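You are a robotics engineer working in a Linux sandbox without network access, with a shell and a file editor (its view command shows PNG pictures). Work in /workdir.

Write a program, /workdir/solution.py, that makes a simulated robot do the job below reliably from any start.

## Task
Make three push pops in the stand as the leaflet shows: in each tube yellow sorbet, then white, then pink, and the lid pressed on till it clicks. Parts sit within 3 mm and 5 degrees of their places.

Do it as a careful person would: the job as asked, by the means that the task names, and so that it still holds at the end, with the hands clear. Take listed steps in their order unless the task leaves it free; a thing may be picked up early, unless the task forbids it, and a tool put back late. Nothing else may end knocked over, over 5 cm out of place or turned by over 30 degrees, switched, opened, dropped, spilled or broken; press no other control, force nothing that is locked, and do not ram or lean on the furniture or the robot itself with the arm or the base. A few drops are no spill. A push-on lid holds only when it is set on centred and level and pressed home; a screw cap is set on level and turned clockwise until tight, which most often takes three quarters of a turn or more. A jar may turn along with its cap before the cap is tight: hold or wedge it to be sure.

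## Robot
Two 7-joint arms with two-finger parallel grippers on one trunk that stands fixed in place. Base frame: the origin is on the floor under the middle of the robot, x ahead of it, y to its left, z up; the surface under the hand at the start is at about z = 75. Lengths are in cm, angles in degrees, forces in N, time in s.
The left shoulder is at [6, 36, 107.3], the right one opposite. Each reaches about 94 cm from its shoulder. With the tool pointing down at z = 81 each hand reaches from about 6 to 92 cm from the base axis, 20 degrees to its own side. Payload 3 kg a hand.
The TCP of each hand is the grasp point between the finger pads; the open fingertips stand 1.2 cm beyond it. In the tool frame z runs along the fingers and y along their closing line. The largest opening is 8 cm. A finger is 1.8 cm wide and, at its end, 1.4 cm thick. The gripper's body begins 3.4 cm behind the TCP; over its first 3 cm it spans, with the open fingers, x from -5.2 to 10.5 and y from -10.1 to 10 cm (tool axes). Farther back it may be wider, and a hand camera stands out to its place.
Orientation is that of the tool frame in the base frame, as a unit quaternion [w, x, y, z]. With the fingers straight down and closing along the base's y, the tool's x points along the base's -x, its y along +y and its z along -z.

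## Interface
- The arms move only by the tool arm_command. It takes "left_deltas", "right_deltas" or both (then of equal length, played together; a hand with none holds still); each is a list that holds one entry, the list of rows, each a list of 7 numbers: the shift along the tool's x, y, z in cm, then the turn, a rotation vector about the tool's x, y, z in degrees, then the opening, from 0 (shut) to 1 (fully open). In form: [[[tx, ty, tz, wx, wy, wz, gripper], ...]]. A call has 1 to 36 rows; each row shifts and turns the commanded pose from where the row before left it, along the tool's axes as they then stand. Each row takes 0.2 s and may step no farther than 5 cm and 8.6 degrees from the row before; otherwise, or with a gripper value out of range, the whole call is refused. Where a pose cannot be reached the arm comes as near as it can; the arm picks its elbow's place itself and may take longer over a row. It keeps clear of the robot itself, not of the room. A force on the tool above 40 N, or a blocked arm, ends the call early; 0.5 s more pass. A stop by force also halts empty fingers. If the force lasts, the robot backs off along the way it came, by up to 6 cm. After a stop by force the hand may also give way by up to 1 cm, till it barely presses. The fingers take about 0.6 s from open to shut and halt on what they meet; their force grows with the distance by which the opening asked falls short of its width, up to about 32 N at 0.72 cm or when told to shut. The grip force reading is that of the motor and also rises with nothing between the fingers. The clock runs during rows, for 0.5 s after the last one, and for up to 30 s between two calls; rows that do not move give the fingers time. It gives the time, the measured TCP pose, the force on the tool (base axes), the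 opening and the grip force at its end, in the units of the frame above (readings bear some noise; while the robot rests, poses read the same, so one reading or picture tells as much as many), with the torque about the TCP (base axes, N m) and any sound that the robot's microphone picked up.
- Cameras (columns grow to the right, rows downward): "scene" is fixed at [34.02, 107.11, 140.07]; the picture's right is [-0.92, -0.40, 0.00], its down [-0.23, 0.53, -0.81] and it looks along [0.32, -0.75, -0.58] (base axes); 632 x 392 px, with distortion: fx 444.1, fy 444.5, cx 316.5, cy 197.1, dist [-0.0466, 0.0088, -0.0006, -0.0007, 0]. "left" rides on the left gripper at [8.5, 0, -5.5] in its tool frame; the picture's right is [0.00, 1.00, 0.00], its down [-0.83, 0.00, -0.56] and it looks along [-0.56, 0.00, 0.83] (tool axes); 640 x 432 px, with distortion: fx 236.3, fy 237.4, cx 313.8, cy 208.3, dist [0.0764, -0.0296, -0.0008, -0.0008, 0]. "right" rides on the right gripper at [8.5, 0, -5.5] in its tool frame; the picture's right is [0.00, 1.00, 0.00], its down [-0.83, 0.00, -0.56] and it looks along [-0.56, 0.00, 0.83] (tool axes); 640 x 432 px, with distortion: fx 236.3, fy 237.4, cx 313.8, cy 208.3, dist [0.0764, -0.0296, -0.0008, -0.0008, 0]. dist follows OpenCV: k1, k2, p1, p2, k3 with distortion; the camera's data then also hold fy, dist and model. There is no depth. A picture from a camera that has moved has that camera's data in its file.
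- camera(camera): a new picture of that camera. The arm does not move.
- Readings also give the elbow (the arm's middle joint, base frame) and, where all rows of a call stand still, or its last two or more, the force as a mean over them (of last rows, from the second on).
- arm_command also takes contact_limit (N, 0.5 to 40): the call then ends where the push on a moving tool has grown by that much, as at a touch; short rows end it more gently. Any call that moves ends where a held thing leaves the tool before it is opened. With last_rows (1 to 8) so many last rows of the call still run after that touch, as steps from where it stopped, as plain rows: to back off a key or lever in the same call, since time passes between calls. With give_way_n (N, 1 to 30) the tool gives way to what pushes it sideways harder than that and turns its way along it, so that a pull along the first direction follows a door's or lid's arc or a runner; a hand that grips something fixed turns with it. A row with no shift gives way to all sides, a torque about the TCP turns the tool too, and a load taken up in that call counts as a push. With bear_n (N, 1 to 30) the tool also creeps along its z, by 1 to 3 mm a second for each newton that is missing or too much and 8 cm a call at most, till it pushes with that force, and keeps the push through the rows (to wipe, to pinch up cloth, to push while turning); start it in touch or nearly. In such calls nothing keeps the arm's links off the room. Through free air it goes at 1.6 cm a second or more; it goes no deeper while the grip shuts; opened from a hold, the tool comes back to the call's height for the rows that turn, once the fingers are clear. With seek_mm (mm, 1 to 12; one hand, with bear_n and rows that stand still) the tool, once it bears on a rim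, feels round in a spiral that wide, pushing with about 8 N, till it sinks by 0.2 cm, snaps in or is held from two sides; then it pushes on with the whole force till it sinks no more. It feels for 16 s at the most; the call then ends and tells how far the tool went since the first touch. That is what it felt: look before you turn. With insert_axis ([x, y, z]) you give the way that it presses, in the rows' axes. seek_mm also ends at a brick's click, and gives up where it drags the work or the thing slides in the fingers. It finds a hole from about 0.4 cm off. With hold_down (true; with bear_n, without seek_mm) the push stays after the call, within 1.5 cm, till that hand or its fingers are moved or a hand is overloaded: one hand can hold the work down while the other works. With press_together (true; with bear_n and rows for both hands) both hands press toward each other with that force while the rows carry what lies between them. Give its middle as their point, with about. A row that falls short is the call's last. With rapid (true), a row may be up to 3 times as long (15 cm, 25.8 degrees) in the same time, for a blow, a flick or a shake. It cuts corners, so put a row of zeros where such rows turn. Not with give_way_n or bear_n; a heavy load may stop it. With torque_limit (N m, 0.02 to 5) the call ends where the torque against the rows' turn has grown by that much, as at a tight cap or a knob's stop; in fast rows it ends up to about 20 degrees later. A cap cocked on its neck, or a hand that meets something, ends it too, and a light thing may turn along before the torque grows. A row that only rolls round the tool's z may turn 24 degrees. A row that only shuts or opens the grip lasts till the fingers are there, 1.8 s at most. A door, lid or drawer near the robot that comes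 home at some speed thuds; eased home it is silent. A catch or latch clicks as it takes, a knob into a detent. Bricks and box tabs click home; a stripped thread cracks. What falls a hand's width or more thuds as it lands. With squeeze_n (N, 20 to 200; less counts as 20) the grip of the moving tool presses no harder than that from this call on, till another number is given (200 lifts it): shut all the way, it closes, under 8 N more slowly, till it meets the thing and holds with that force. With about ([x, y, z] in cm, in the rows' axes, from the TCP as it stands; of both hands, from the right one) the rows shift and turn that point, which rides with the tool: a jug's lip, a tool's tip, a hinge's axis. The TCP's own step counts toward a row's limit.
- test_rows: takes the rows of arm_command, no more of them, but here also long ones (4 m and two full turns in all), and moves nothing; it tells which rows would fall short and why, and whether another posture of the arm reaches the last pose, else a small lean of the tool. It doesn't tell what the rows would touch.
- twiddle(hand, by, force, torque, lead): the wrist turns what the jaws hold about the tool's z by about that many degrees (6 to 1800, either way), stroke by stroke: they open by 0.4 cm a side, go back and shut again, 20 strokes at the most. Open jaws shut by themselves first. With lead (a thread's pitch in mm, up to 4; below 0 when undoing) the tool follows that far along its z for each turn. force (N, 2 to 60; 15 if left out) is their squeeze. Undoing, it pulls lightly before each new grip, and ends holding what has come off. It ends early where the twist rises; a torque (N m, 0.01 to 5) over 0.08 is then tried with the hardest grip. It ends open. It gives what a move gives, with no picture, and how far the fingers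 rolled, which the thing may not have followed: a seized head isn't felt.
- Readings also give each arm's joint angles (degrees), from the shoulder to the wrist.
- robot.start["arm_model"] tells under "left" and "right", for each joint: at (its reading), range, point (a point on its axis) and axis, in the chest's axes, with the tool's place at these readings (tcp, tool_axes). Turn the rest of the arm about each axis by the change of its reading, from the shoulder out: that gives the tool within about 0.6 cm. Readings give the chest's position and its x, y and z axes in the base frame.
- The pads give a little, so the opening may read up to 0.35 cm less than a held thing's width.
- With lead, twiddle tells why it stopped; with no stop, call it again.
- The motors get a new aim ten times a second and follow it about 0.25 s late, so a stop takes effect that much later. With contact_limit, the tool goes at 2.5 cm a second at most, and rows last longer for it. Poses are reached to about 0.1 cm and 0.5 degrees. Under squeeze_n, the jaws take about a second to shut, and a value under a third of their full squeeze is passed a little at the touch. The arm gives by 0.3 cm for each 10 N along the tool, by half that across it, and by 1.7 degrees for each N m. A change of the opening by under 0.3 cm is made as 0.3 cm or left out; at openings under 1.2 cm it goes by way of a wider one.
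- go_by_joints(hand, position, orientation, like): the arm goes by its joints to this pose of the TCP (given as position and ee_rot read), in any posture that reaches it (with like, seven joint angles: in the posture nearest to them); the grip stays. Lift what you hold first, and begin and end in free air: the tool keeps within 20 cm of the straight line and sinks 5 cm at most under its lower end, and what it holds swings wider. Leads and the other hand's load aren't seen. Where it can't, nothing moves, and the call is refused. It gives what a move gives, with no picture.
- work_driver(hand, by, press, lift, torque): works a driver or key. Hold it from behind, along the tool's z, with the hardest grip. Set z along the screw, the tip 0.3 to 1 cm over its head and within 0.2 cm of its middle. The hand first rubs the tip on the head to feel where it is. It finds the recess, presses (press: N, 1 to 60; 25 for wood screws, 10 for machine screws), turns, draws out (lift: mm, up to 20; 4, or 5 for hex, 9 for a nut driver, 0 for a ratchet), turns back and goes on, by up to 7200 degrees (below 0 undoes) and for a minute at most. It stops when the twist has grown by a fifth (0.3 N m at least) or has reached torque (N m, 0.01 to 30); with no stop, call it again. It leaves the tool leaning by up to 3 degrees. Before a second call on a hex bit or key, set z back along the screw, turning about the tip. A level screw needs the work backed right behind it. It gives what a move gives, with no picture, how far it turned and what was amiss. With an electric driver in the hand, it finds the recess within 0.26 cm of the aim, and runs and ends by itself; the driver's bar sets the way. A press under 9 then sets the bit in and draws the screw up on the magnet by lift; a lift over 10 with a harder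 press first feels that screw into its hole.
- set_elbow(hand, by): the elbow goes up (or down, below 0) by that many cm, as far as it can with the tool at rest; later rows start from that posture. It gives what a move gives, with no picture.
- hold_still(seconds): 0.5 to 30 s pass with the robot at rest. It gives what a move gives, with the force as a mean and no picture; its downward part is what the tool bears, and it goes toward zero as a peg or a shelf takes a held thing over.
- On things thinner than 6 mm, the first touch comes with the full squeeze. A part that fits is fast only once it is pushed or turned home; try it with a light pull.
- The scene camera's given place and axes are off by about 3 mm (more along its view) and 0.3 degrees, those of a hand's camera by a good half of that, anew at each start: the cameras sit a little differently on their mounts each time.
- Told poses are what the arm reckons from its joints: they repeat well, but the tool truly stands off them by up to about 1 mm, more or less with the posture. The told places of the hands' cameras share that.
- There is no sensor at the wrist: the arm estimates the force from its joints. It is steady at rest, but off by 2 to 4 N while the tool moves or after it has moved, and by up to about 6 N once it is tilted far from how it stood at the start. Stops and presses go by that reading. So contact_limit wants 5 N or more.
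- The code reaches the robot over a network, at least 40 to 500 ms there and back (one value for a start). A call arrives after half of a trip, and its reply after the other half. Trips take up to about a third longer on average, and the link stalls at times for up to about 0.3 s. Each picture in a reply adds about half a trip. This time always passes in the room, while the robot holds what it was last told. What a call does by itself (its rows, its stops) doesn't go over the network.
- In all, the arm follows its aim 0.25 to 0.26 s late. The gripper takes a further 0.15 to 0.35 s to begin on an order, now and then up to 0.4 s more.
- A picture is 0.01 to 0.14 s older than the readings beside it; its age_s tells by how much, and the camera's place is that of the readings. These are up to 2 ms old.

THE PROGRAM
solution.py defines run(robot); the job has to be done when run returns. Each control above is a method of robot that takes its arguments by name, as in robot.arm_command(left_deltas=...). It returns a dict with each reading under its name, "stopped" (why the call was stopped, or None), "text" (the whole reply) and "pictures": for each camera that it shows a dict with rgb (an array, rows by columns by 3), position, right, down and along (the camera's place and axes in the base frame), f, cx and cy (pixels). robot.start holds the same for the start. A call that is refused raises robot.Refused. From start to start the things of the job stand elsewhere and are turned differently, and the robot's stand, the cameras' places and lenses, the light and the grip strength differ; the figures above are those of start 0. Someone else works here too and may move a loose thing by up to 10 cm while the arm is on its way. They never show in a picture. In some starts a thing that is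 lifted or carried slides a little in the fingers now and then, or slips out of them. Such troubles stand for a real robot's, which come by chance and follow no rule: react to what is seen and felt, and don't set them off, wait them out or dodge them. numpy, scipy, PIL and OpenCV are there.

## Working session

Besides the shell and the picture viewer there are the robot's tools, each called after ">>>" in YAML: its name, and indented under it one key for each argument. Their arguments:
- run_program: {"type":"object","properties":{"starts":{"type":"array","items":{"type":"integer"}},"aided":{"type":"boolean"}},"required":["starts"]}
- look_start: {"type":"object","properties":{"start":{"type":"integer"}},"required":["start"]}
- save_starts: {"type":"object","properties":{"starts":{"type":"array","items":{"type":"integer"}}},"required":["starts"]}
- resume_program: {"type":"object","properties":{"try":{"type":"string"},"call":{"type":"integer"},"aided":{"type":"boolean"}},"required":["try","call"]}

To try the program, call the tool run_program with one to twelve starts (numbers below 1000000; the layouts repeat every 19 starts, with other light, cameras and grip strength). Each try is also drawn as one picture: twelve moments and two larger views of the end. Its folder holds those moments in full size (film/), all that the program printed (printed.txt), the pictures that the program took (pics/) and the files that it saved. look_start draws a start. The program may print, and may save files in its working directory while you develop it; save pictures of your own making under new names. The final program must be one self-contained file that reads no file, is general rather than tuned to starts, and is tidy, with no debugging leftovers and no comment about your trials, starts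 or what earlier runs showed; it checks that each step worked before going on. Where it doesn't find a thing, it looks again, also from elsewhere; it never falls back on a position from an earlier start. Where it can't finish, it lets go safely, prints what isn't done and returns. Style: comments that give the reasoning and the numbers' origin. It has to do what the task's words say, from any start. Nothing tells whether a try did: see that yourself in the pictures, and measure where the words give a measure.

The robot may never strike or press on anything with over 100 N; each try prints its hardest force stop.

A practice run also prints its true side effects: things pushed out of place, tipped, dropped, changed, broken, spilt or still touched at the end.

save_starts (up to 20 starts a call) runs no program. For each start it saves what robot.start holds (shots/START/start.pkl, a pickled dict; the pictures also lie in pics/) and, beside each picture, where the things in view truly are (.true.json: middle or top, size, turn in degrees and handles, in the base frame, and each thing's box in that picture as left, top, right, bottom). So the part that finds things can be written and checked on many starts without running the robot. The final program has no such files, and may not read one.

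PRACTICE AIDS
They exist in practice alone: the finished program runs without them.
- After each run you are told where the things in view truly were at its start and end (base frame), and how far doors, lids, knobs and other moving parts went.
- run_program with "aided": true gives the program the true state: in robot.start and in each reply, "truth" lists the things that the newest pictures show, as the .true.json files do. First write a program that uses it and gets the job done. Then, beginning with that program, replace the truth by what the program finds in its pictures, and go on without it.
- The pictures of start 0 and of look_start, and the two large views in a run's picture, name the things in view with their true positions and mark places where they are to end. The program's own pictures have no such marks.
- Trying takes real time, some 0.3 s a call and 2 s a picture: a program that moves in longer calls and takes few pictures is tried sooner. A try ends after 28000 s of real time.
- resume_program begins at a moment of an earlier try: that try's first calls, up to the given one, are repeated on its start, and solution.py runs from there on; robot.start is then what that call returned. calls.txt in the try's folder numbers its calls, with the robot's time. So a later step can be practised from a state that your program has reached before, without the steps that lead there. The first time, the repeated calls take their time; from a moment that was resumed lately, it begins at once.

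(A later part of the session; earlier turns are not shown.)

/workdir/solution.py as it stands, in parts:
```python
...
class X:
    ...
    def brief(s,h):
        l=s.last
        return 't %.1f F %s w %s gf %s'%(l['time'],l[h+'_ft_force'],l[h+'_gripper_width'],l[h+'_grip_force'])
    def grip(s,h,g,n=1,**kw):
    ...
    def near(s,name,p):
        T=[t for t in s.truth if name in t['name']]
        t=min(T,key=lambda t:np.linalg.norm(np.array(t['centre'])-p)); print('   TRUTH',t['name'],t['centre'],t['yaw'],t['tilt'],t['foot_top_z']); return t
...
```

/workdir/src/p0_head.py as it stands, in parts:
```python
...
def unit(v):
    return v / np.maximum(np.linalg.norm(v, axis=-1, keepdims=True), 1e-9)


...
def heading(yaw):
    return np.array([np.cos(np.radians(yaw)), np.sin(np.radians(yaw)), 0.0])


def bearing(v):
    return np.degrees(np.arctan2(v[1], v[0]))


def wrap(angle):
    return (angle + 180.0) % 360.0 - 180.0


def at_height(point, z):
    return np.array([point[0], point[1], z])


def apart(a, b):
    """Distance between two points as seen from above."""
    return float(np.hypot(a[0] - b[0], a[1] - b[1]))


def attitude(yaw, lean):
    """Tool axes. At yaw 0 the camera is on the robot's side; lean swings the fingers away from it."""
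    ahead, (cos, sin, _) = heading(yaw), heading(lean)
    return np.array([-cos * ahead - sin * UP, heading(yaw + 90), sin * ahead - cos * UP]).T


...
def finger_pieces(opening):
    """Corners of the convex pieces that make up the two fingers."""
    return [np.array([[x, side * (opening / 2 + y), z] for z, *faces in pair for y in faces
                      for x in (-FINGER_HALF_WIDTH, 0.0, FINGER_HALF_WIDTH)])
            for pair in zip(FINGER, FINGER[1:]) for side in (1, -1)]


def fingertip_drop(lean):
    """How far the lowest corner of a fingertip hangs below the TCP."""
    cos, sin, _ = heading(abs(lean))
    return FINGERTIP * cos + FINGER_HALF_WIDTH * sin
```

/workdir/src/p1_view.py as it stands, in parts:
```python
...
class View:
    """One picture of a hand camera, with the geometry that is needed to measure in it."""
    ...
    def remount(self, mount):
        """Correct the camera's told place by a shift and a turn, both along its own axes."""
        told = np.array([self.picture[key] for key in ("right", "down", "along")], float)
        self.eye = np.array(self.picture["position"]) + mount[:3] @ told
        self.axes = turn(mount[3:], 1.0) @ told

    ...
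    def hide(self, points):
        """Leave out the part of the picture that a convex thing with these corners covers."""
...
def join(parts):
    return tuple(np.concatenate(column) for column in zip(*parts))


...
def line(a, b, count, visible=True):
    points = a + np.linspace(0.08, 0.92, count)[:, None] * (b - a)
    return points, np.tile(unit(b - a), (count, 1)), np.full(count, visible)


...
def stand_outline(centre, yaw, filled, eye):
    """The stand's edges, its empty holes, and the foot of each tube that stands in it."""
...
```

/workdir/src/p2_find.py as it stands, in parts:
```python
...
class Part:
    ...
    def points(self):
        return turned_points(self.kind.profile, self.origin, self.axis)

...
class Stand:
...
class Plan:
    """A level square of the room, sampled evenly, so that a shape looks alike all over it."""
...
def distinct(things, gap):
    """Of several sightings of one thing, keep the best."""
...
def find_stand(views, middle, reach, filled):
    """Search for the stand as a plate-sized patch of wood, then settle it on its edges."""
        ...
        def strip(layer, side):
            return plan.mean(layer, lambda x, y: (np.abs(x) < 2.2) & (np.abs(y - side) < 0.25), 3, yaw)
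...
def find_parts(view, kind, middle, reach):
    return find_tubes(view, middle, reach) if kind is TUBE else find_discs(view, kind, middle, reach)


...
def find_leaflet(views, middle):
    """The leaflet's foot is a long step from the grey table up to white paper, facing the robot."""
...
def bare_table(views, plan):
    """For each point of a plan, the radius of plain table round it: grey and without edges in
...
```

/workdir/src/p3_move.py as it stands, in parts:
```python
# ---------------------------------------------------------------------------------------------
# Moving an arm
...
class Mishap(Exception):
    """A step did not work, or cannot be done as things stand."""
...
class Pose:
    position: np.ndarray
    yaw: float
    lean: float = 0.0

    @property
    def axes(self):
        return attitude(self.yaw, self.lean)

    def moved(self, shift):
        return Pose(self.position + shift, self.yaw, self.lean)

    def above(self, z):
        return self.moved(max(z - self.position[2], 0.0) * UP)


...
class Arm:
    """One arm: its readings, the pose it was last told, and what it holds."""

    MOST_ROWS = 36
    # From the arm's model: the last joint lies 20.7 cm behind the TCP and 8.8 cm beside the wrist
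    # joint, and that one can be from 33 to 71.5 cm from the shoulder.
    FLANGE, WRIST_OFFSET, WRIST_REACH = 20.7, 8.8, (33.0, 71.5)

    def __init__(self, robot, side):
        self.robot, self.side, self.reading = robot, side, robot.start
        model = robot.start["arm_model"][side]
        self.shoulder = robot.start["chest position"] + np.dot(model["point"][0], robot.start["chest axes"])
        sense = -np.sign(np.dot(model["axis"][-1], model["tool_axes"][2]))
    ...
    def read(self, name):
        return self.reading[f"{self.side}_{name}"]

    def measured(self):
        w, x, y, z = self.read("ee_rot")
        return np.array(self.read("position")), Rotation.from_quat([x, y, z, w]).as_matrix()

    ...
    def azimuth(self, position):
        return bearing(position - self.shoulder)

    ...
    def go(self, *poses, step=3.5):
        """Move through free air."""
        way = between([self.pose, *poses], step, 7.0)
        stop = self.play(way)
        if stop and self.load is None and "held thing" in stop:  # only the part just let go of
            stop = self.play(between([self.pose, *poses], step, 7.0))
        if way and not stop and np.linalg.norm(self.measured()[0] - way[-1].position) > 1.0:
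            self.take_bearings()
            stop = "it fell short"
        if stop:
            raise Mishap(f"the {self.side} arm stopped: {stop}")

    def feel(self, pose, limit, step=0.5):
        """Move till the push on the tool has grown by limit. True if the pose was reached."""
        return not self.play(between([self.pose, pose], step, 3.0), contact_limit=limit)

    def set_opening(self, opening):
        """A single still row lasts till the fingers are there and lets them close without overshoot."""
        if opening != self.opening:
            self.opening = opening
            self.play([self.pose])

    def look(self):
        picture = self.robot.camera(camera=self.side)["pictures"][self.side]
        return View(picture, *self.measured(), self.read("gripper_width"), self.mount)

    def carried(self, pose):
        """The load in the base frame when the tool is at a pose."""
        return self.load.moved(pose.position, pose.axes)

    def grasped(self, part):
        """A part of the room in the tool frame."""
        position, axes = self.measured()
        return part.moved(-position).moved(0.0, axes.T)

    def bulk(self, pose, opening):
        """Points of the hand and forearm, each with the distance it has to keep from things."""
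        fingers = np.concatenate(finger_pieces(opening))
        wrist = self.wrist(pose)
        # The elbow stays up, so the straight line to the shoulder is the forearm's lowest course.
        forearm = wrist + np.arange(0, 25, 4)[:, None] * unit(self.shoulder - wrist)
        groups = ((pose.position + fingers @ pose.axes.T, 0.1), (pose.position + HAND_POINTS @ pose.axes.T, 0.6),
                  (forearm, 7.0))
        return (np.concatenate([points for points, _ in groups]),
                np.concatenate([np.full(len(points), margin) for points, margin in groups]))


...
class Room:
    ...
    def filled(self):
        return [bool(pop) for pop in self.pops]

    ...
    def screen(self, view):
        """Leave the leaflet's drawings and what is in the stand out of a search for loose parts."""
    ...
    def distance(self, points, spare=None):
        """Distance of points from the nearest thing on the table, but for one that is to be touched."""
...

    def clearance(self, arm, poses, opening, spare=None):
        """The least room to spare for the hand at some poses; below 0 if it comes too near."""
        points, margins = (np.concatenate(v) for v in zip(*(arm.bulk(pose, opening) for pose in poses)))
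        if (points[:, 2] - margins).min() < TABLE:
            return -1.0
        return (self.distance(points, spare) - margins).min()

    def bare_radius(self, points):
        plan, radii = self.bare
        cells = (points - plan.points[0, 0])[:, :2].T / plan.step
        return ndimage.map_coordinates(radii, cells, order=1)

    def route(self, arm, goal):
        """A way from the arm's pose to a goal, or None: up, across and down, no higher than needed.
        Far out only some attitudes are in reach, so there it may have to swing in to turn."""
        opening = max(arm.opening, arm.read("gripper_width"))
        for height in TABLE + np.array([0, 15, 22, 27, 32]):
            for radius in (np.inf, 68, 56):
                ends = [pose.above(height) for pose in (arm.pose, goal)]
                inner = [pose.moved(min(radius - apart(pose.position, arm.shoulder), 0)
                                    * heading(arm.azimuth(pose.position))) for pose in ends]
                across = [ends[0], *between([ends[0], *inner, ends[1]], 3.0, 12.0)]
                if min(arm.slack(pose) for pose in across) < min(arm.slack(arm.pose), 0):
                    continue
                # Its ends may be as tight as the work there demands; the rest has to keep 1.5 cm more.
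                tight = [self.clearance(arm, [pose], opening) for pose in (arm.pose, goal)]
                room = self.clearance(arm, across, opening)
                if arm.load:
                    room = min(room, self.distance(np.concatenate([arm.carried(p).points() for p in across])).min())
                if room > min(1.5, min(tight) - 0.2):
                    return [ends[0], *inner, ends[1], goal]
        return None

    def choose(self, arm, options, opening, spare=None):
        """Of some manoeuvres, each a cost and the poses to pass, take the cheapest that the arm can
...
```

View /workdir/view/a.png

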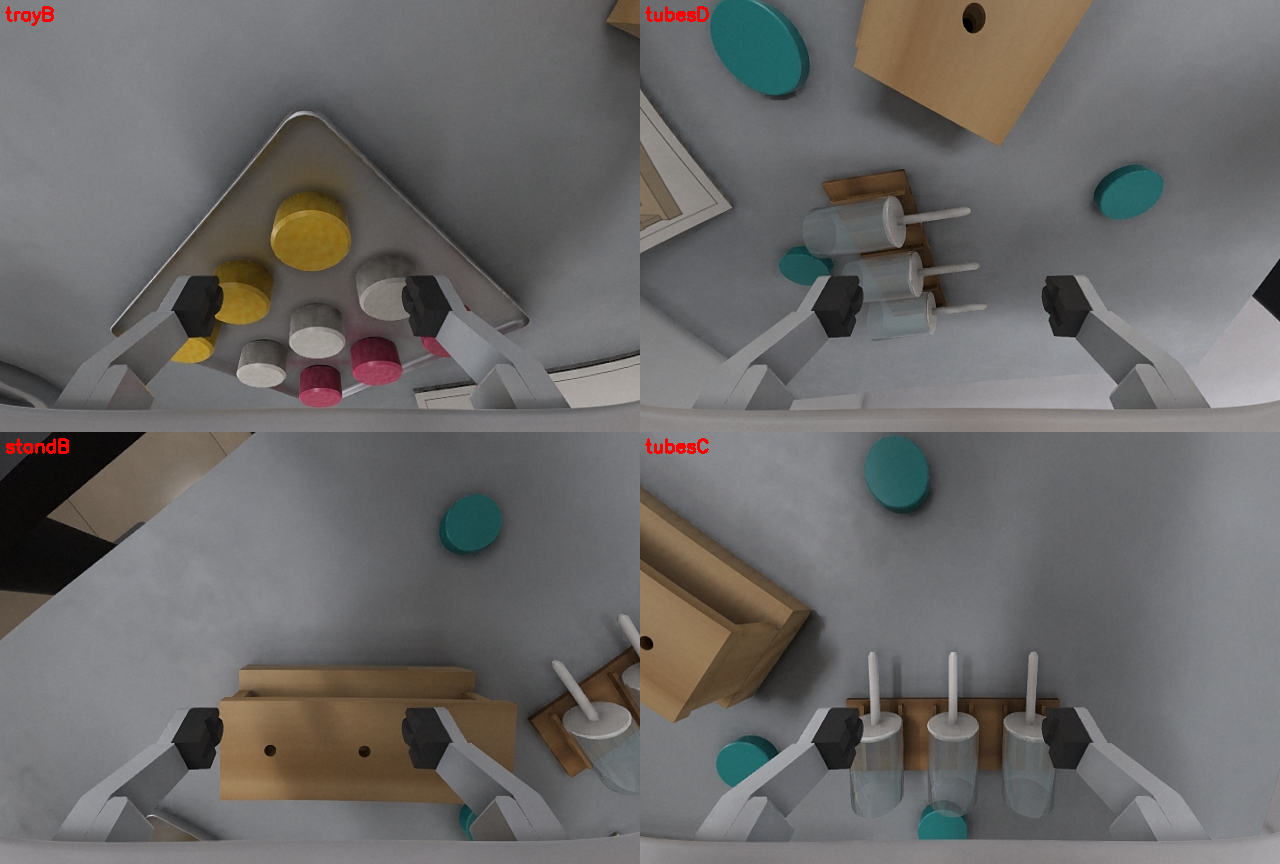

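```bash
cd /workdir && python3 - <<'E'
p=open('src/p3_move.py').read()
a=p.index('    def bulk('); b=p.index('# ------',a)
p=p[:a]+'''    def hull(self, pose):
        """Points of the hand behind the fingers, and of the forearm's middle line. The elbow stays
        up, so the straight line to the shoulder is the forearm's lowest course."""
        wrist = self.wrist(pose)
        forearm = wrist + np.arange(0, 25, 4)[:, None] * unit(self.shoulder - wrist)
        return pose.position + HAND_POINTS @ pose.axes.T, forearm


'''+p[b:]
a=p.index('    def clearance('); b=p.index('    def bare_radius')
p=p[:a]+'''    def clearance(self, arm, poses, opening, spare=None):
        """The least room to spare for the arm at some poses; below 0 if it comes too near."""
        hand, forearm = (np.concatenate(v) for v in zip(*map(arm.hull, poses)))
        fingers = np.concatenate([p.position + np.concatenate(finger_pieces(opening)) @ p.axes.T for p in poses])
        # Where the table is not bare, the tray's rim or the rack may stand up to 1.3 cm high.
        low = hand[hand[:, 2] < TABLE + 2.0]
        if len(low) and (low[:, 2] < TABLE + 0.7 + 1.3 * (self.bare_radius(low) < 0.5)).any():
            return -1.0
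        return min(self.distance(fingers, spare).min() * 2, self.distance(hand, spare).min() - 0.6,
                   self.distance(forearm).min() - arm.LINK_RADIUS, forearm[:, 2].min() - TABLE - arm.LINK_RADIUS)

'''+p[b:]
p=p.replace('''    MOST_ROWS = 36
''','''    MOST_ROWS, LINK_RADIUS = 36, 7.0
''')
a=p.index("                # Its ends may be as tight"); b=p.index("                    return [ends[0], *inner")
p=p[:a]+'''                room = self.clearance(arm, across, opening)
                if arm.load:
                    room = min(room, self.distance(np.concatenate([arm.carried(p).points() for p in across])).min())
                if room > 1.5:
'''+p[b:]
open('src/p3_move.py','w').write(p)
E
cat > src/p4_job.py <<'E'
# ---------------------------------------------------------------------------------------------
# The job
# ---------------------------------------------------------------------------------------------
YAWS = np.arange(-180, 180, 15)
HOVER = 7.0                           # from this far above a grasp the camera sees a part all round
TUBE_LEAN = -48.0                     # a lying tube is taken like this, so that upright the lean is 42


def level_pose(load, origin, yaw, tilt=0.0):
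    """The pose that puts a load's origin at a place, its axis upright or tilted ahead by tilt."""
    lean = bearing([-load.axis[2], -load.axis[0]]) - tilt
    return Pose(origin - attitude(yaw, lean) @ load.origin, yaw, lean)


def disc_grasp(disc, yaw, lean):
    """A round is taken by its upper half, so that its lower centimetre is in the tube before the
    fingertips meet the rim. A lid is taken as low as the table allows."""
    tips = disc.origin + (0.3 if disc.kind is LID else 0.95) * UP
    pads = 0.5 * np.sin(np.radians(lean)) * heading(yaw)  # the pads' middle lies beyond the TCP
    return Pose(tips + fingertip_drop(lean) * UP - pads, yaw, lean)


class Job:
    def __init__(self, robot):
        self.left, self.right = Arm(robot, "left"), Arm(robot, "right")
        self.room = Room()
        self.surveys = 0

    # ----- getting about

    def start(self, arm, options, opening=None, spare=None):
        """Go to the first pose of the best of some manoeuvres, and return its poses."""
        way, poses = self.room.choose(arm, options, opening or arm.opening, spare)
        arm.go(*way)
        return poses

    def twist(self, arm, position, yaw):
        """A cost: with the camera on the robot's side the last joint is mid-range and glare is least."""
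        return abs(wrap(yaw - arm.azimuth(position))) / 6

    def park(self, arm):
        self.start(arm, [(0, [Pose(arm.shoulder + [38, 0, 0], 0.0)])])

    # ----- looking round

    def survey(self):
        """Look over all the table that the left hand reaches, each time from somewhere else."""
        arm, room = self.left, self.room
        dx, dy, yaw = ((0, 0, 0), (4, -9, -20), (-4, 9, 20))[self.surveys % 3]
        self.surveys += 1
        views = []
        for x, y in ((42, 30), (62, 30), (62, -2), (62, -34), (42, -34), (42, -2)):
            place = at_height(arm.shoulder + [x + dx, y + dy, 0], TABLE + 31)
            self.start(arm, [(inward, [Pose(place - inward * heading(arm.azimuth(place)), yaw, -10.0)])
                             for inward in (0, 4, 8, 12)])
            views.append(arm.look())
        middle = at_height(arm.shoulder + [52, 0, 0], TABLE)
        stand = find_stand(views, middle, 45, room.filled())
        if not stand:
            raise Mishap("the stand is not in sight")
        if room.stand and abs(wrap(stand.yaw - room.stand.yaw)) > 90:
            stand.yaw += 180          # the holes keep their numbers
        room.stand = stand
        room.leaflet = find_leaflet(views, stand.centre) or room.leaflet
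        if not arm.mount.any():
            self.calibrate(arm)
        for view in views:
            view.remount(arm.mount)
        plan = Plan(middle, 60, TABLE, 0.5)
        room.bare = plan, bare_table(views, plan)
        room.loose = []
        for kind in KINDS:
            found = [part for view in views for part in find_parts(room.screen(view), kind, view.eye + [8, 0, 0], 32)]
            room.loose += distinct(found, 3)[:3 - sum(kind in pop for pop in room.pops)]

    def calibrate(self, arm):
        """The camera sits some 2 mm off its told place. Views of the empty stand from three sides
        only agree once that is corrected."""
        stand, views = self.room.stand, []
        for twist in (0, -65, 65):
            yaw = arm.azimuth(stand.centre) + twist
            self.start(arm, [(0, [Pose(stand.centre + 14 * UP, yaw)])])
            views.append(arm.look())

        def model(numbers, view):
            view.remount(numbers[3:])
            return stand_outline(at_height(numbers, STAND_TOP), numbers[2], self.room.filled(), view.eye)

        start = np.r_[stand.centre[:2], stand.yaw, np.zeros(6)]
        numbers, support = fit(views, model, start, start, (1, 1, 2) + (0.2,) * 6, (6, 4, 3, 2, 1.5, 1.5))
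        if support < 0.6:
            raise Mishap("the stand is not where it was")
        arm.mount, self.room.stand = numbers[3:], Stand(at_height(numbers, STAND_TOP), numbers[2])

    def sight_stand(self, arm):
        """Take a picture and measure the stand and the load in it. Errors of the camera's place
        then shift both alike."""
        view = arm.look()
        if arm.load:
            self.check_load(arm, view)
            view.hide(arm.load.moved(view.tcp, view.tool_axes).points())
        stand = measure_stand(view, self.room.stand, self.room.filled())
        if stand.support < 0.55:
            raise Mishap("the stand is not where it was")
        self.room.stand = stand
        return view

    def check_load(self, arm, view):
        load = measure_held(view, arm.load)
        if load.support < 0.47 or arm.read("gripper_width") < 2 * load.kind.radius - 0.5:
            arm.load = None
            raise Mishap(f"the {load.kind.name} is not in the fingers")
        arm.load = load

    # ----- taking and setting down

    def grasps(self, arm, part):
        """The ways to come down on a part. Leaning the hand adds reach and gets it past the stand."""
        if part.kind is TUBE:
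            middle, yaw = part.origin + 0.5 * CUP * part.axis, bearing(part.axis)
            options = [(abs(lean), Pose(middle, yaw, lean)) for lean in (0, 10, 20, -10, -20, -30)]
        else:
            options = [(abs(lean) + self.twist(arm, part.origin, yaw), disc_grasp(part, yaw, lean))
                       for yaw in YAWS for lean in (0, 10, 20, 25, 30, -10, -20, -30, -38)]
        return [(cost, [grasp.moved(HOVER * UP), grasp]) for cost, grasp in options]

    def sight(self, arm, part):
        """Measure a loose part again from near by."""
        found = find_parts(self.room.screen(arm.look()), part.kind, part.origin, 2.5)
        if not found:
            raise Mishap(f"the {part.kind.name} is not where it was")
        part.origin, part.axis = found[0].origin, found[0].axis

    def take(self, arm, part):
        kind = part.kind
        arm.set_opening(kind.opening)
        _, grasp = self.start(arm, self.grasps(arm, part), spare=part.origin)
        # Look from above and once more just over it, since someone may move it meanwhile.
        for height in (kind.radius + 1.5 if kind is TUBE else 2.5, 0.0):
            self.sight(arm, part)
            if kind is TUBE:
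                yaw = grasp.yaw + wrap(bearing(part.axis) - grasp.yaw)
                grasp = Pose(part.origin + 0.5 * CUP * part.axis, yaw, grasp.lean)
            else:
                grasp = disc_grasp(part, grasp.yaw, grasp.lean)
            arm.go(grasp.above(arm.pose.position[2]) if height == 0 else grasp.moved(height * UP), step=2.0)
        if not arm.feel(grasp, 6):
            raise Mishap(f"the fingers met something on the way to the {kind.name}")
        self.room.loose.remove(part)
        self.close_on(arm, part)
        arm.go(grasp.moved(HOVER * UP), step=1.5)
        self.check_load(arm, arm.look())

    def close_on(self, arm, part):
        arm.set_opening(part.kind.grip)
        arm.load = arm.grasped(part)
        arm.load.origin[1] = arm.load.axis[1] = 0.0  # the jaws centre it

    def let_go(self, arm):
        kind, arm.load = arm.load.kind, None
        arm.set_opening(kind.opening)

    def bare_spots(self, radius):
        plan, radii = self.room.bare
        spots = plan.points[::6, ::6][radii[::6, ::6] > radius]
        return spots[self.room.distance(spots + UP) > radius]

    def lower_load(self, arm, pose):
        """Bring the load down till the table bears it."""
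        arm.go(pose.moved(1.2 * UP), step=2.0)
        arm.feel(pose.moved(-0.1 * UP), 5, step=0.3)

    def hand_over(self, part):
        """The right hand brings a disc that the left cannot reach to a bare spot between the two."""
        arm, kind = self.right, part.kind
        self.park(self.left)
        self.take(arm, part)
        options = []
        for spot in self.bare_spots(7.0):
            far = max(apart(spot, other.shoulder) for other in (self.left, self.right))
            pose = level_pose(arm.load, spot, arm.azimuth(spot))
            options.append((abs(far - 60), [pose.moved(HOVER * UP), pose]))
        hover, pose = self.start(arm, options, kind.opening)
        self.lower_load(arm, pose)
        part = arm.carried(pose)
        self.room.loose.append(part)
        self.let_go(arm)
        arm.go(hover)
        self.park(arm)
        return part

    def fetch(self, kind):
        """Get a part of this kind into the left hand."""
        arm = self.left
        if not any(part.kind is kind for part in self.room.loose):
            self.survey()
        parts = sorted((part for part in self.room.loose if part.kind is kind),
                       key=lambda part: apart(part.origin, arm.shoulder))
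        if not parts:
            raise Mishap(f"no {kind.name} is in sight")
        for part in parts:
            try:
                self.room.choose(arm, self.grasps(arm, part), kind.opening, part.origin)
                break
            except Mishap:
                continue
        else:
            part = self.hand_over(parts[0])
        self.take(arm, part)
        if kind is TUBE:
            self.regrasp_tube(arm)

    def regrasp_tube(self, arm):
        """To stand a tube up, the hand has to hold it aslant from the mouth's side, and the rack is
        too far out for that. So lay it on bare table nearer in and swing the hand round it. The jaws
        stay just beside it, so that it cannot roll off."""
        options = []
        for spot in self.bare_spots(5.0):
            for yaw in arm.azimuth(spot) + np.arange(-90, 91, 30):
                tube = Part(TUBE, spot + TUBE_RADIUS * UP, heading(yaw))
                if self.room.bare_radius(spot + np.outer([-STICK, CUP], tube.axis)).min() > 5.0:
                    laid = level_pose(arm.load, tube.origin, yaw, 90.0)
                    aslant = Pose(tube.origin + (CUP - 1.8) * tube.axis + 0.05 * UP, yaw, TUBE_LEAN)
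                    options.append((apart(spot, arm.pose.position) + self.twist(arm, spot, yaw),
                                    [laid.moved(HOVER * UP), laid, aslant, aslant.moved(12 * UP)]))
        _, laid, aslant, lifted = self.start(arm, options, TUBE.opening)
        self.check_load(arm, arm.look())
        self.lower_load(arm, level_pose(arm.load, aslant.position - (CUP - 1.8) * heading(laid.yaw) - 0.05 * UP,
                                        laid.yaw, 90.0))
        tube = arm.carried(arm.pose)
        tube.origin[2], tube.axis = TABLE + TUBE_RADIUS, heading(laid.yaw)
        self.let_go(arm)
        arm.go(aslant)
        self.close_on(arm, tube)
        arm.go(lifted, step=2.0)
        self.check_load(arm, arm.look())

    # ----- putting in

    def line_up(self, arm, index, height):
        """The pose, at the hand's present yaw, that holds the load upright this high over a hole."""
        return level_pose(arm.load, at_height(self.room.stand.hole(index), height), arm.pose.yaw)

    def come_over(self, arm, index, heights):
        """Bring the load over a hole at the first height, from a side that allows the second too.
        Seen from across the stand, the neighbouring tubes hide nothing."""
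        hole, stand_yaw = self.room.stand.hole(index), self.room.stand.yaw
        options = [(abs(wrap(2 * (yaw - stand_yaw) - 180)) / 6 + self.twist(arm, hole, yaw),
                    [level_pose(arm.load, at_height(hole, z), yaw) for z in heights]) for yaw in stand_yaw + YAWS]
        self.start(arm, options, arm.load.kind.opening, spare=hole)

    def put_tube(self, arm, index):
        tip_in = STAND_TOP + STICK    # the tube's height when its tip is level with the plate
        self.come_over(arm, index, (tip_in + 5, STAND_TOP))
        self.sight_stand(arm)
        arm.go(self.line_up(arm, index, tip_in + 1.0), step=1.5)
        self.sight_stand(arm)
        arm.go(self.line_up(arm, index, tip_in + 0.4), step=0.5)
        arm.feel(self.line_up(arm, index, STAND_TOP - 0.4), 6)
        if arm.carried(arm.pose).origin[2] > STAND_TOP + 0.6:
            arm.go(self.line_up(arm, index, tip_in + 1.0), step=1.5)
            raise Mishap("the stick missed its hole")
        self.let_go(arm)
        arm.go(arm.pose.moved(7 * UP), step=2.0)

    def put_round(self, arm, index):
        self.come_over(arm, index, (MOUTH + 3.5, MOUTH - 0.8))
        self.sight_stand(arm)
        arm.go(self.line_up(arm, index, MOUTH + 0.6), step=1.5)
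        self.sight_stand(arm)
        arm.go(self.line_up(arm, index, MOUTH + 0.3), step=0.5)
        # The fingers do not fit into the tube: they stop 1 mm over the rim, and the round slides down.
        arm.feel(Pose(at_height(arm.pose.position, MOUTH + 0.1 + fingertip_drop(arm.pose.lean)),
                      arm.pose.yaw, arm.pose.lean), 5, step=0.3)
        self.let_go(arm)
        arm.go(arm.pose.moved(5 * UP), step=1.5)

    def put_lid(self, arm, index):
        self.come_over(arm, index, (MOUTH + 3.5, LID_SEAT))
        self.sight_stand(arm)
        arm.go(self.line_up(arm, index, MOUTH + 0.6), step=1.5)
        self.sight_stand(arm)
        arm.go(self.line_up(arm, index, MOUTH + 0.3), step=0.5)
        # It clicks at about 20 N. The arm gives by 1 cm under 30 N, so the aim lies that much deeper.
        arm.feel(self.line_up(arm, index, LID_SEAT - 1.2), 28, step=0.12)
        print("  lid", arm.reading.get("heard"), arm.read("ft_force"), arm.read("position"), arm.reading["stopped"])
        arm.go(arm.pose.moved(0.3 * UP), step=0.3)
        self.let_go(arm)
        arm.go(arm.pose.moved(5 * UP), step=1.5)

    def check_pop(self, arm, index):
        view = self.sight_stand(arm)

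    def add(self, kind, index):
        """Put one part in its place; after a mishap, take stock and try again."""
        arm = self.left
        for _ in range(6):
            try:
                if not self.room.stand:
                    self.survey()
                if not arm.load:
                    self.fetch(kind)
                (self.put_tube if kind is TUBE else self.put_lid if kind is LID else self.put_round)(arm, index)
                self.room.pops[index].append(kind)
                self.check_pop(arm, index)
                return
            except Mishap as mishap:
                print(f"{kind.name} for place {index + 1}: {mishap}")
                if kind in self.room.pops[index]:
                    return
                self.recover()
        raise Mishap(f"the {kind.name} could not be put in place {index + 1}")

    def recover(self):
        for arm in (self.right, self.left):
            if arm.load and "held thing" in (arm.reading["stopped"] or ""):
                arm.load = None
            if arm.pose.position[2] < MOUTH + 6:
                arm.go(arm.pose.moved(4 * UP), step=1.5)
            if not arm.load:
                arm.set_opening(MAX_OPENING)
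        if not self.left.load:
            self.park(self.right)
            self.room.loose = [part for part in self.room.loose if False]

    def make_pops(self):
        self.park(self.right)
        self.survey()
        # The tubes go in from the far end, so that the hand works on the side that is still empty.
        order = sorted(range(3), key=lambda i: -apart(self.room.stand.hole(i), self.left.shoulder + [0, 30, 0]))
        for kind in KINDS:
            for index in order:
                self.add(kind, index)


def run(robot):
    job = Job(robot)
    try:
        job.make_pops()
    except Mishap as mishap:
        print("Not done:", mishap)
    job.park(job.left)
E
cat > dev/debug.py <<'E'


# ------------------------------- development only -------------------------------
import pickle as _pk, sys as _sys, time as _time
np.set_printoptions(precision=2, suppress=True, linewidth=200)
_LOG = open("log.txt", "w"); _VIEWS = []; _ST = {}
def _log(*a): print("%6.1f" % _ST.get("t", 0), *a, file=_LOG, flush=True)
_print = print
def print(*a, **k): _log("PRINT", *a); _print(*a, **k)
def _who(n=3):
    f = _sys._getframe(2); out = []
    while f and len(out) < n:
        if not f.f_code.co_name.startswith(("_", "<")): out.append(f.f_code.co_name)
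        f = f.f_back
    return "<".join(out)
_KEY = {"tube": "pop tube", "yellow sorbet": "passion", "white sorbet": "coconut", "pink sorbet": "raspberry", "lid": "lid"}
def _truth_err(part):
    T = [t for t in _ST.get("truth") or [] if _KEY[part.kind.name] in t["name"]]
    if not T: return ""
    c = part.origin + part.axis * (part.kind.profile[0][0] + part.kind.height) / 2
    t = min(T, key=lambda t: np.linalg.norm(t["centre"] - c))
    return "err %s tilt %s" % (c - t["centre"], t["tilt"])
_look0 = Arm.look
def _look(self):
    r = self.robot.camera(camera=self.side); _ST["truth"] = r.get("truth")
    v = View(r["pictures"][self.side], *self.measured(), self.read("gripper_width"), self.mount)
    room = _ST["job"].room
    _VIEWS.append(dict(pic={k: x for k, x in v.picture.items() if k != "rgb"}, tcp=v.tcp, axes=v.tool_axes, opening=self.read("gripper_width"), mount=self.mount.copy(),
                       who=_who(), truth=r.get("truth"), side=self.side, t=_ST.get("t"), pops=[[k.name for k in p] for p in room.pops],
                       stand=room.stand and (room.stand.centre, room.stand.yaw), load=self.load and (self.load.kind.name, self.load.origin, self.load.axis)))
    _pk.dump(_VIEWS, open("views.pkl", "wb"))
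    _log("LOOK", len(_VIEWS) - 1, _who(), v.tcp, "yaw %.0f lean %.0f" % (self.pose.yaw, self.pose.lean)); _ST["view"] = v
    return v
Arm.look = _look
_play0 = Arm.play
def _play(self, way, **o):
    r = _play0(self, way, **o); _ST["t"] = self.reading["time"]
    if r or o or len(way) == 1 or self.reading.get("heard"):
        _log("  play", _who(), len(way), self.read("position"), "F", self.read("ft_force"), "w", self.read("gripper_width"), self.read("grip_force"), (r or "")[:60], self.reading.get("heard") or "")
    return r
Arm.play = _play
_can0 = Arm.can
def _can(self, poses):
    r = _can0(self, poses)
    if not r: _log("  cannot", _who(4), poses[-1])
    return r
Arm.can = _can
_mh0 = measure_held
def measure_held(view, load):
    r = _mh0(view, load); _log("   held", r.kind.name, r.origin, "ax %.1f" % bearing([-r.axis[2], -r.axis[0]]), "d", r.origin - load.origin, "s %.2f" % r.support, _truth_err(r.moved(view.tcp, view.tool_axes))); return r
_ms0 = measure_stand
def measure_stand(view, stand, filled):
    r = _ms0(view, stand, filled); T = [t for t in _ST.get("truth") or [] if "stand" in t["name"]]
    _log("   stand", r.centre[:2], "%.1f s %.2f" % (r.yaw, r.support), T and ("err", (r.centre - T[0]["centre"])[:2])); return r
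_sight0 = Job.sight
def _sight(self, arm, part):
    o = part.origin.copy(); _sight0(self, arm, part); _log("   sight", part.kind.name, part.origin, "d", part.origin - o, "s %.2f" % part.support, _truth_err(part))
Job.sight = _sight
_survey0 = Job.survey
def _survey(self):
    _survey0(self); _log("SURVEY", self.room.stand, self.room.leaflet, "mount", self.left.mount)
    for p in self.room.loose: _log("    ", p.kind.name, p.origin, "s %.2f" % p.support)
    _pk.dump(self.room.bare[1], open("bare%d.pkl" % self.surveys, "wb"))
Job.survey = _survey
_add0 = Job.add
def _add(self, kind, index):
    _log("=== ADD", kind.name, index); _add0(self, kind, index)
Job.add = _add
_init0 = Job.__init__
def _init(self, robot):
    _init0(self, robot); _ST["job"] = self
Job.__init__ = _init
_run0 = run
def run(robot):
    try: _run0(robot)
    except Exception:
        import traceback; print(traceback.format_exc()[-900:])
    print("cpu %.0f pics %d" % (_time.process_time(), len(_VIEWS)))
E
cat > build.sh <<'E'
#!/bin/sh
# usage: build.sh [debug]
cd /workdir
python3 - "$1" <<'P'
import glob,sys
s='\n\n\n'.join(open(f).read().strip('\n') for f in sorted(glob.glob('src/p[0-9]*.py')))+'\n'
if sys.argv[1]=='debug': s+=open('dev/debug.py').read()
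open('solution.py','w').write(s)
compile(s,'solution.py','exec'); print(len(s.splitlines()),'lines')
P
E
chmod +x build.sh; sed -i 's/        part.origin, part.axis = found\[0\].origin, found\[0\].axis/        part.origin, part.axis, part.support = found[0].origin, found[0].axis, found[0].support/' src/p4_job.py; ./build.sh debug; python3 -m pyflakes solution.py 2>&1 | head
```

```text
1381 lines
python3.13: No module named pyflakes
```

>>> run_program:
  starts: [0,1]
  aided: true

```text
start 0: the program crashed; ended at 6 s after 5 calls; force stops 0; side effects: none; picture: runs/014_start0/film.png
truly, at the start (base frame, cm): push pop stand middle [58.9, 37.0, 78.9], turned 53.0 degrees; push pop tube middle [72.1, 70.2, 78.0], turned -90.0 degrees; passion fruit sorbet round middle [59.9, 10.7, 76.5], turned -67.0 degrees; coconut sorbet round middle [66.3, 13.4, 76.5], turned -67.0 degrees; raspberry sorbet round middle [72.8, 16.1, 76.5], turned -67.0 degrees; push pop tube middle [72.1, 63.0, 78.0], turned -90.0 degrees; passion fruit sorbet round middle [62.6, 4.3, 76.5], turned -67.0 degrees; coconut sorbet round middle [69.0, 7.0, 76.5], turned -67.0 degrees; raspberry sorbet round middle [75.5, 9.7, 76.5], turned -67.0 degrees; push pop tube middle [72.1, 55.8, 78.0], turned -90.0 degrees; passion fruit sorbet round middle [65.2, -2.2, 76.5], turned -67.0 degrees; coconut sorbet round middle [71.7, 0.5, 76.5], turned -67.0 degrees; raspberry sorbet round middle [78.2, 3.2, 76.5], turned -67.0 degrees; push pop lid middle [85.2, 61.9, 75.7], turned -67.0 degrees; push pop lid middle [50.0, 58.2, 75.7], turned 122.0 degrees; push pop lid middle [77.2, 41.9, 75.7], turned 82.0 degrees
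truly, at the end (base frame, cm): push pop stand middle [58.9, 37.0, 78.9], turned 53.0 degrees; push pop tube middle [72.1, 70.2, 78.0], turned -90.0 degrees; passion fruit sorbet round middle [59.9, 10.7, 76.5], turned -67.0 degrees; coconut sorbet round middle [66.3, 13.4, 76.5], turned -67.0 degrees; raspberry sorbet round middle [72.8, 16.1, 76.5], turned -67.0 degrees; push pop tube middle [72.1, 63.0, 78.0], turned -90.0 degrees; passion fruit sorbet round middle [62.6, 4.3, 76.5], turned -67.0 degrees; coconut sorbet round middle [69.0, 7.0, 76.5], turned -67.0 degrees; raspberry sorbet round middle [75.5, 9.7, 76.5], turned -67.0 degrees; push pop tube middle [72.1, 55.8, 78.0], turned -90.0 degrees; passion fruit sorbet round middle [65.2, -2.2, 76.5], turned -67.0 degrees; coconut sorbet round middle [71.7, 0.5, 76.5], turned -67.0 degrees; raspberry sorbet round middle [78.2, 3.2, 76.5], turned -67.0 degrees; push pop lid middle [85.2, 61.9, 75.7], turned -67.0 degrees; push pop lid middle [50.0, 58.2, 75.7], turned 122.0 degrees; push pop lid middle [77.2, 41.9, 75.7], turned 82.0 degrees
           ~~~~~^^^^^^^^^^^^^^^^^^^^^^^^^^^^^^^^^^^^^^^^^^^^^^^^^^^^^^
  File "solution.py", line 1312, in print
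    def print(*a, **k): _log("PRINT", *a); _print(*a, **k)
                        ~~~~^^^^^^^^^^^^^
  File "solution.py", line 1310, in _log
    def _log(*a): print("%6.1f" % _ST.get("t", 0), *a, file=_LOG, flush=True)
                  ~~~~~^^^^^^^^^^^^^^^^^^^^^^^^^^^^^^^^^^^^^^^^^^^^^^^^^^^^^^
  File "solution.py", line 1312, in print
    def print(*a, **k): _log("PRINT", *a); _print(*a, **k)
                        ~~~~^^^^^^^^^^^^^
  File "solution.py", line 1310, in _log
    def _log(*a): print("%6.1f" % _ST.get("t", 0), *a, file=_LOG, flush=True)
                  ~~~~~^^^^^^^^^^^^^^^^^^^^^^^^^^^^^^^^^^^^^^^^^^^^^^^^^^^^^^
  File "solution.py", line 1312, in print
    def print(*a, **k): _log("PRINT", *a); _print(*a, **k)
                        ~~~~^^^^^^^^^^^^^
  File "solution.py", line 1310, in _log
    def _log(*a): print("%6.1f" % _ST.get("t", 0), *a, file=_LOG, flush=True)
                  ~~~~~^^^^^^^^^^^^^^^^^^^^^^^^^^^^^^^^^^^^^^^^^^^^^^^^^^^^^^
  File "solution.py", line 1312, in print
    def print(*a, **k): _log("PRINT", *a); _print(*a, **k)
                        ~~~~^^^^^^^^^^^^^
  File "solution.py", line 1310, in _log
    def _log(*a): print("%6.1f" % _ST.get("t", 0), *a, file=_LOG, flush=True)
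                  ~~~~~^^^^^^^^^^^^^^^^^^^^^^^^^^^^^^^^^^^^^^^^^^^^^^^^^^^^^^
  File "solution.py", line 1312, in print
    def print(*a, **k): _log("PRINT", *a); _print(*a, **k)
                        ~~~~^^^^^^^^^^^^^
  File "solution.py", line 1310, in _log
    def _log(*a): print("%6.1f" % _ST.get("t", 0), *a, file=_LOG, flush=True)
                  ~~~~~^^^^^^^^^^^^^^^^^^^^^^^^^^^^^^^^^^^^^^^^^^^^^^^^^^^^^^
  File "solution.py", line 1312, in print
    def print(*a, **k): _log("PRINT", *a); _print(*a, **k)
                        ~~~~^^^^^^^^^^^^^
  File "solution.py", line 1310, in _log
    def _log(*a): print("%6.1f" % _ST.get("t", 0), *a, file=_LOG, flush=True)
                  ~~~~~^^^^^^^^^^^^^^^^^^^^^^^^^^^^^^^^^^^^^^^^^^^^^^^^^^^^^^
  File "solution.py", line 1312, in print
    def print(*a, **k): _log("PRINT", *a); _print(*a, **k)
                        ~~~~^^^^^^^^^^^^^
  File "solution.py", line 1310, in _log
    def _log(*a): print("%6.1f" % _ST.get("t", 0), *a, file=_LOG, flush=True)
                  ~~~~~^^^^^^^^^^^^^^^^^^^^^^^^^^^^^^^^^^^^^^^^^^^^^^^^^^^^^^
RecursionError: maximum recursion depth exceeded

start 1: the program crashed; ended at 5 s after 5 calls; force stops 0; side effects: none; picture: runs/014_start1/film.png
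truly, at the start (base frame, cm): push pop stand middle [55.5, 27.2, 78.9], turned -107.0 degrees; push pop tube middle [60.6, 61.6, 78.0], turned -83.0 degrees; passion fruit sorbet round middle [53.4, 3.5, 76.5], turned -120.0 degrees; coconut sorbet round middle [59.4, -0.1, 76.5], turned -120.0 degrees; raspberry sorbet round middle [65.5, -3.6, 76.5], turned -120.0 degrees; push pop tube middle [61.5, 54.4, 78.0], turned -83.0 degrees; passion fruit sorbet round middle [49.9, -2.6, 76.5], turned -120.0 degrees; coconut sorbet round middle [55.9, -6.1, 76.5], turned -120.0 degrees; raspberry sorbet round middle [61.9, -9.6, 76.5], turned -120.0 degrees; push pop tube middle [62.5, 47.3, 78.0], turned -83.0 degrees; passion fruit sorbet round middle [46.3, -8.6, 76.5], turned -120.0 degrees; coconut sorbet round middle [52.4, -12.1, 76.5], turned -120.0 degrees; raspberry sorbet round middle [58.4, -15.7, 76.5], turned -120.0 degrees; push pop lid middle [76.4, 38.8, 75.7], turned 4.0 degrees; push pop lid middle [69.8, 26.6, 75.7], turned -114.0 degrees; push pop lid middle [73.8, 16.1, 75.7], turned 109.0 degrees
truly, at the end (base frame, cm): push pop stand middle [55.5, 27.2, 78.9], turned -107.0 degrees; push pop tube middle [60.6, 61.6, 78.0], turned -83.0 degrees; passion fruit sorbet round middle [53.4, 3.5, 76.5], turned -120.0 degrees; coconut sorbet round middle [59.4, -0.1, 76.5], turned -120.0 degrees; raspberry sorbet round middle [65.5, -3.6, 76.5], turned -120.0 degrees; push pop tube middle [61.5, 54.4, 78.0], turned -83.0 degrees; passion fruit sorbet round middle [49.9, -2.6, 76.5], turned -120.0 degrees; coconut sorbet round middle [55.9, -6.1, 76.5], turned -120.0 degrees; raspberry sorbet round middle [61.9, -9.6, 76.5], turned -120.0 degrees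; push pop tube middle [62.5, 47.3, 78.0], turned -83.0 degrees; passion fruit sorbet round middle [46.3, -8.6, 76.5], turned -120.0 degrees; coconut sorbet round middle [52.4, -12.1, 76.5], turned -120.0 degrees; raspberry sorbet round middle [58.4, -15.7, 76.5], turned -120.0 degrees; push pop lid middle [76.4, 38.8, 75.7], turned 4.0 degrees; push pop lid middle [69.8, 26.6, 75.7], turned -114.0 degrees; push pop lid middle [73.8, 16.1, 75.7], turned 109.0 degrees
           ~~~~~^^^^^^^^^^^^^^^^^^^^^^^^^^^^^^^^^^^^^^^^^^^^^^^^^^^^^^
  File "solution.py", line 1312, in print
    def print(*a, **k): _log("PRINT", *a); _print(*a, **k)
                        ~~~~^^^^^^^^^^^^^
  File "solution.py", line 1310, in _log
    def _log(*a): print("%6.1f" % _ST.get("t", 0), *a, file=_LOG, flush=True)
                  ~~~~~^^^^^^^^^^^^^^^^^^^^^^^^^^^^^^^^^^^^^^^^^^^^^^^^^^^^^^
  File "solution.py", line 1312, in print
    def print(*a, **k): _log("PRINT", *a); _print(*a, **k)
                        ~~~~^^^^^^^^^^^^^
  File "solution.py", line 1310, in _log
    def _log(*a): print("%6.1f" % _ST.get("t", 0), *a, file=_LOG, flush=True)
                  ~~~~~^^^^^^^^^^^^^^^^^^^^^^^^^^^^^^^^^^^^^^^^^^^^^^^^^^^^^^
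  File "solution.py", line 1312, in print
    def print(*a, **k): _log("PRINT", *a); _print(*a, **k)
                        ~~~~^^^^^^^^^^^^^
  File "solution.py", line 1310, in _log
    def _log(*a): print("%6.1f" % _ST.get("t", 0), *a, file=_LOG, flush=True)
                  ~~~~~^^^^^^^^^^^^^^^^^^^^^^^^^^^^^^^^^^^^^^^^^^^^^^^^^^^^^^
  File "solution.py", line 1312, in print
    def print(*a, **k): _log("PRINT", *a); _print(*a, **k)
                        ~~~~^^^^^^^^^^^^^
  File "solution.py", line 1310, in _log
    def _log(*a): print("%6.1f" % _ST.get("t", 0), *a, file=_LOG, flush=True)
                  ~~~~~^^^^^^^^^^^^^^^^^^^^^^^^^^^^^^^^^^^^^^^^^^^^^^^^^^^^^^
  File "solution.py", line 1312, in print
    def print(*a, **k): _log("PRINT", *a); _print(*a, **k)
                        ~~~~^^^^^^^^^^^^^
  File "solution.py", line 1310, in _log
    def _log(*a): print("%6.1f" % _ST.get("t", 0), *a, file=_LOG, flush=True)
                  ~~~~~^^^^^^^^^^^^^^^^^^^^^^^^^^^^^^^^^^^^^^^^^^^^^^^^^^^^^^
  File "solution.py", line 1312, in print
    def print(*a, **k): _log("PRINT", *a); _print(*a, **k)
                        ~~~~^^^^^^^^^^^^^
  File "solution.py", line 1310, in _log
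    def _log(*a): print("%6.1f" % _ST.get("t", 0), *a, file=_LOG, flush=True)
                  ~~~~~^^^^^^^^^^^^^^^^^^^^^^^^^^^^^^^^^^^^^^^^^^^^^^^^^^^^^^
  File "solution.py", line 1312, in print
    def print(*a, **k): _log("PRINT", *a); _print(*a, **k)
                        ~~~~^^^^^^^^^^^^^
  File "solution.py", line 1310, in _log
    def _log(*a): print("%6.1f" % _ST.get("t", 0), *a, file=_LOG, flush=True)
                  ~~~~~^^^^^^^^^^^^^^^^^^^^^^^^^^^^^^^^^^^^^^^^^^^^^^^^^^^^^^
RecursionError: maximum recursion depth exceeded
```

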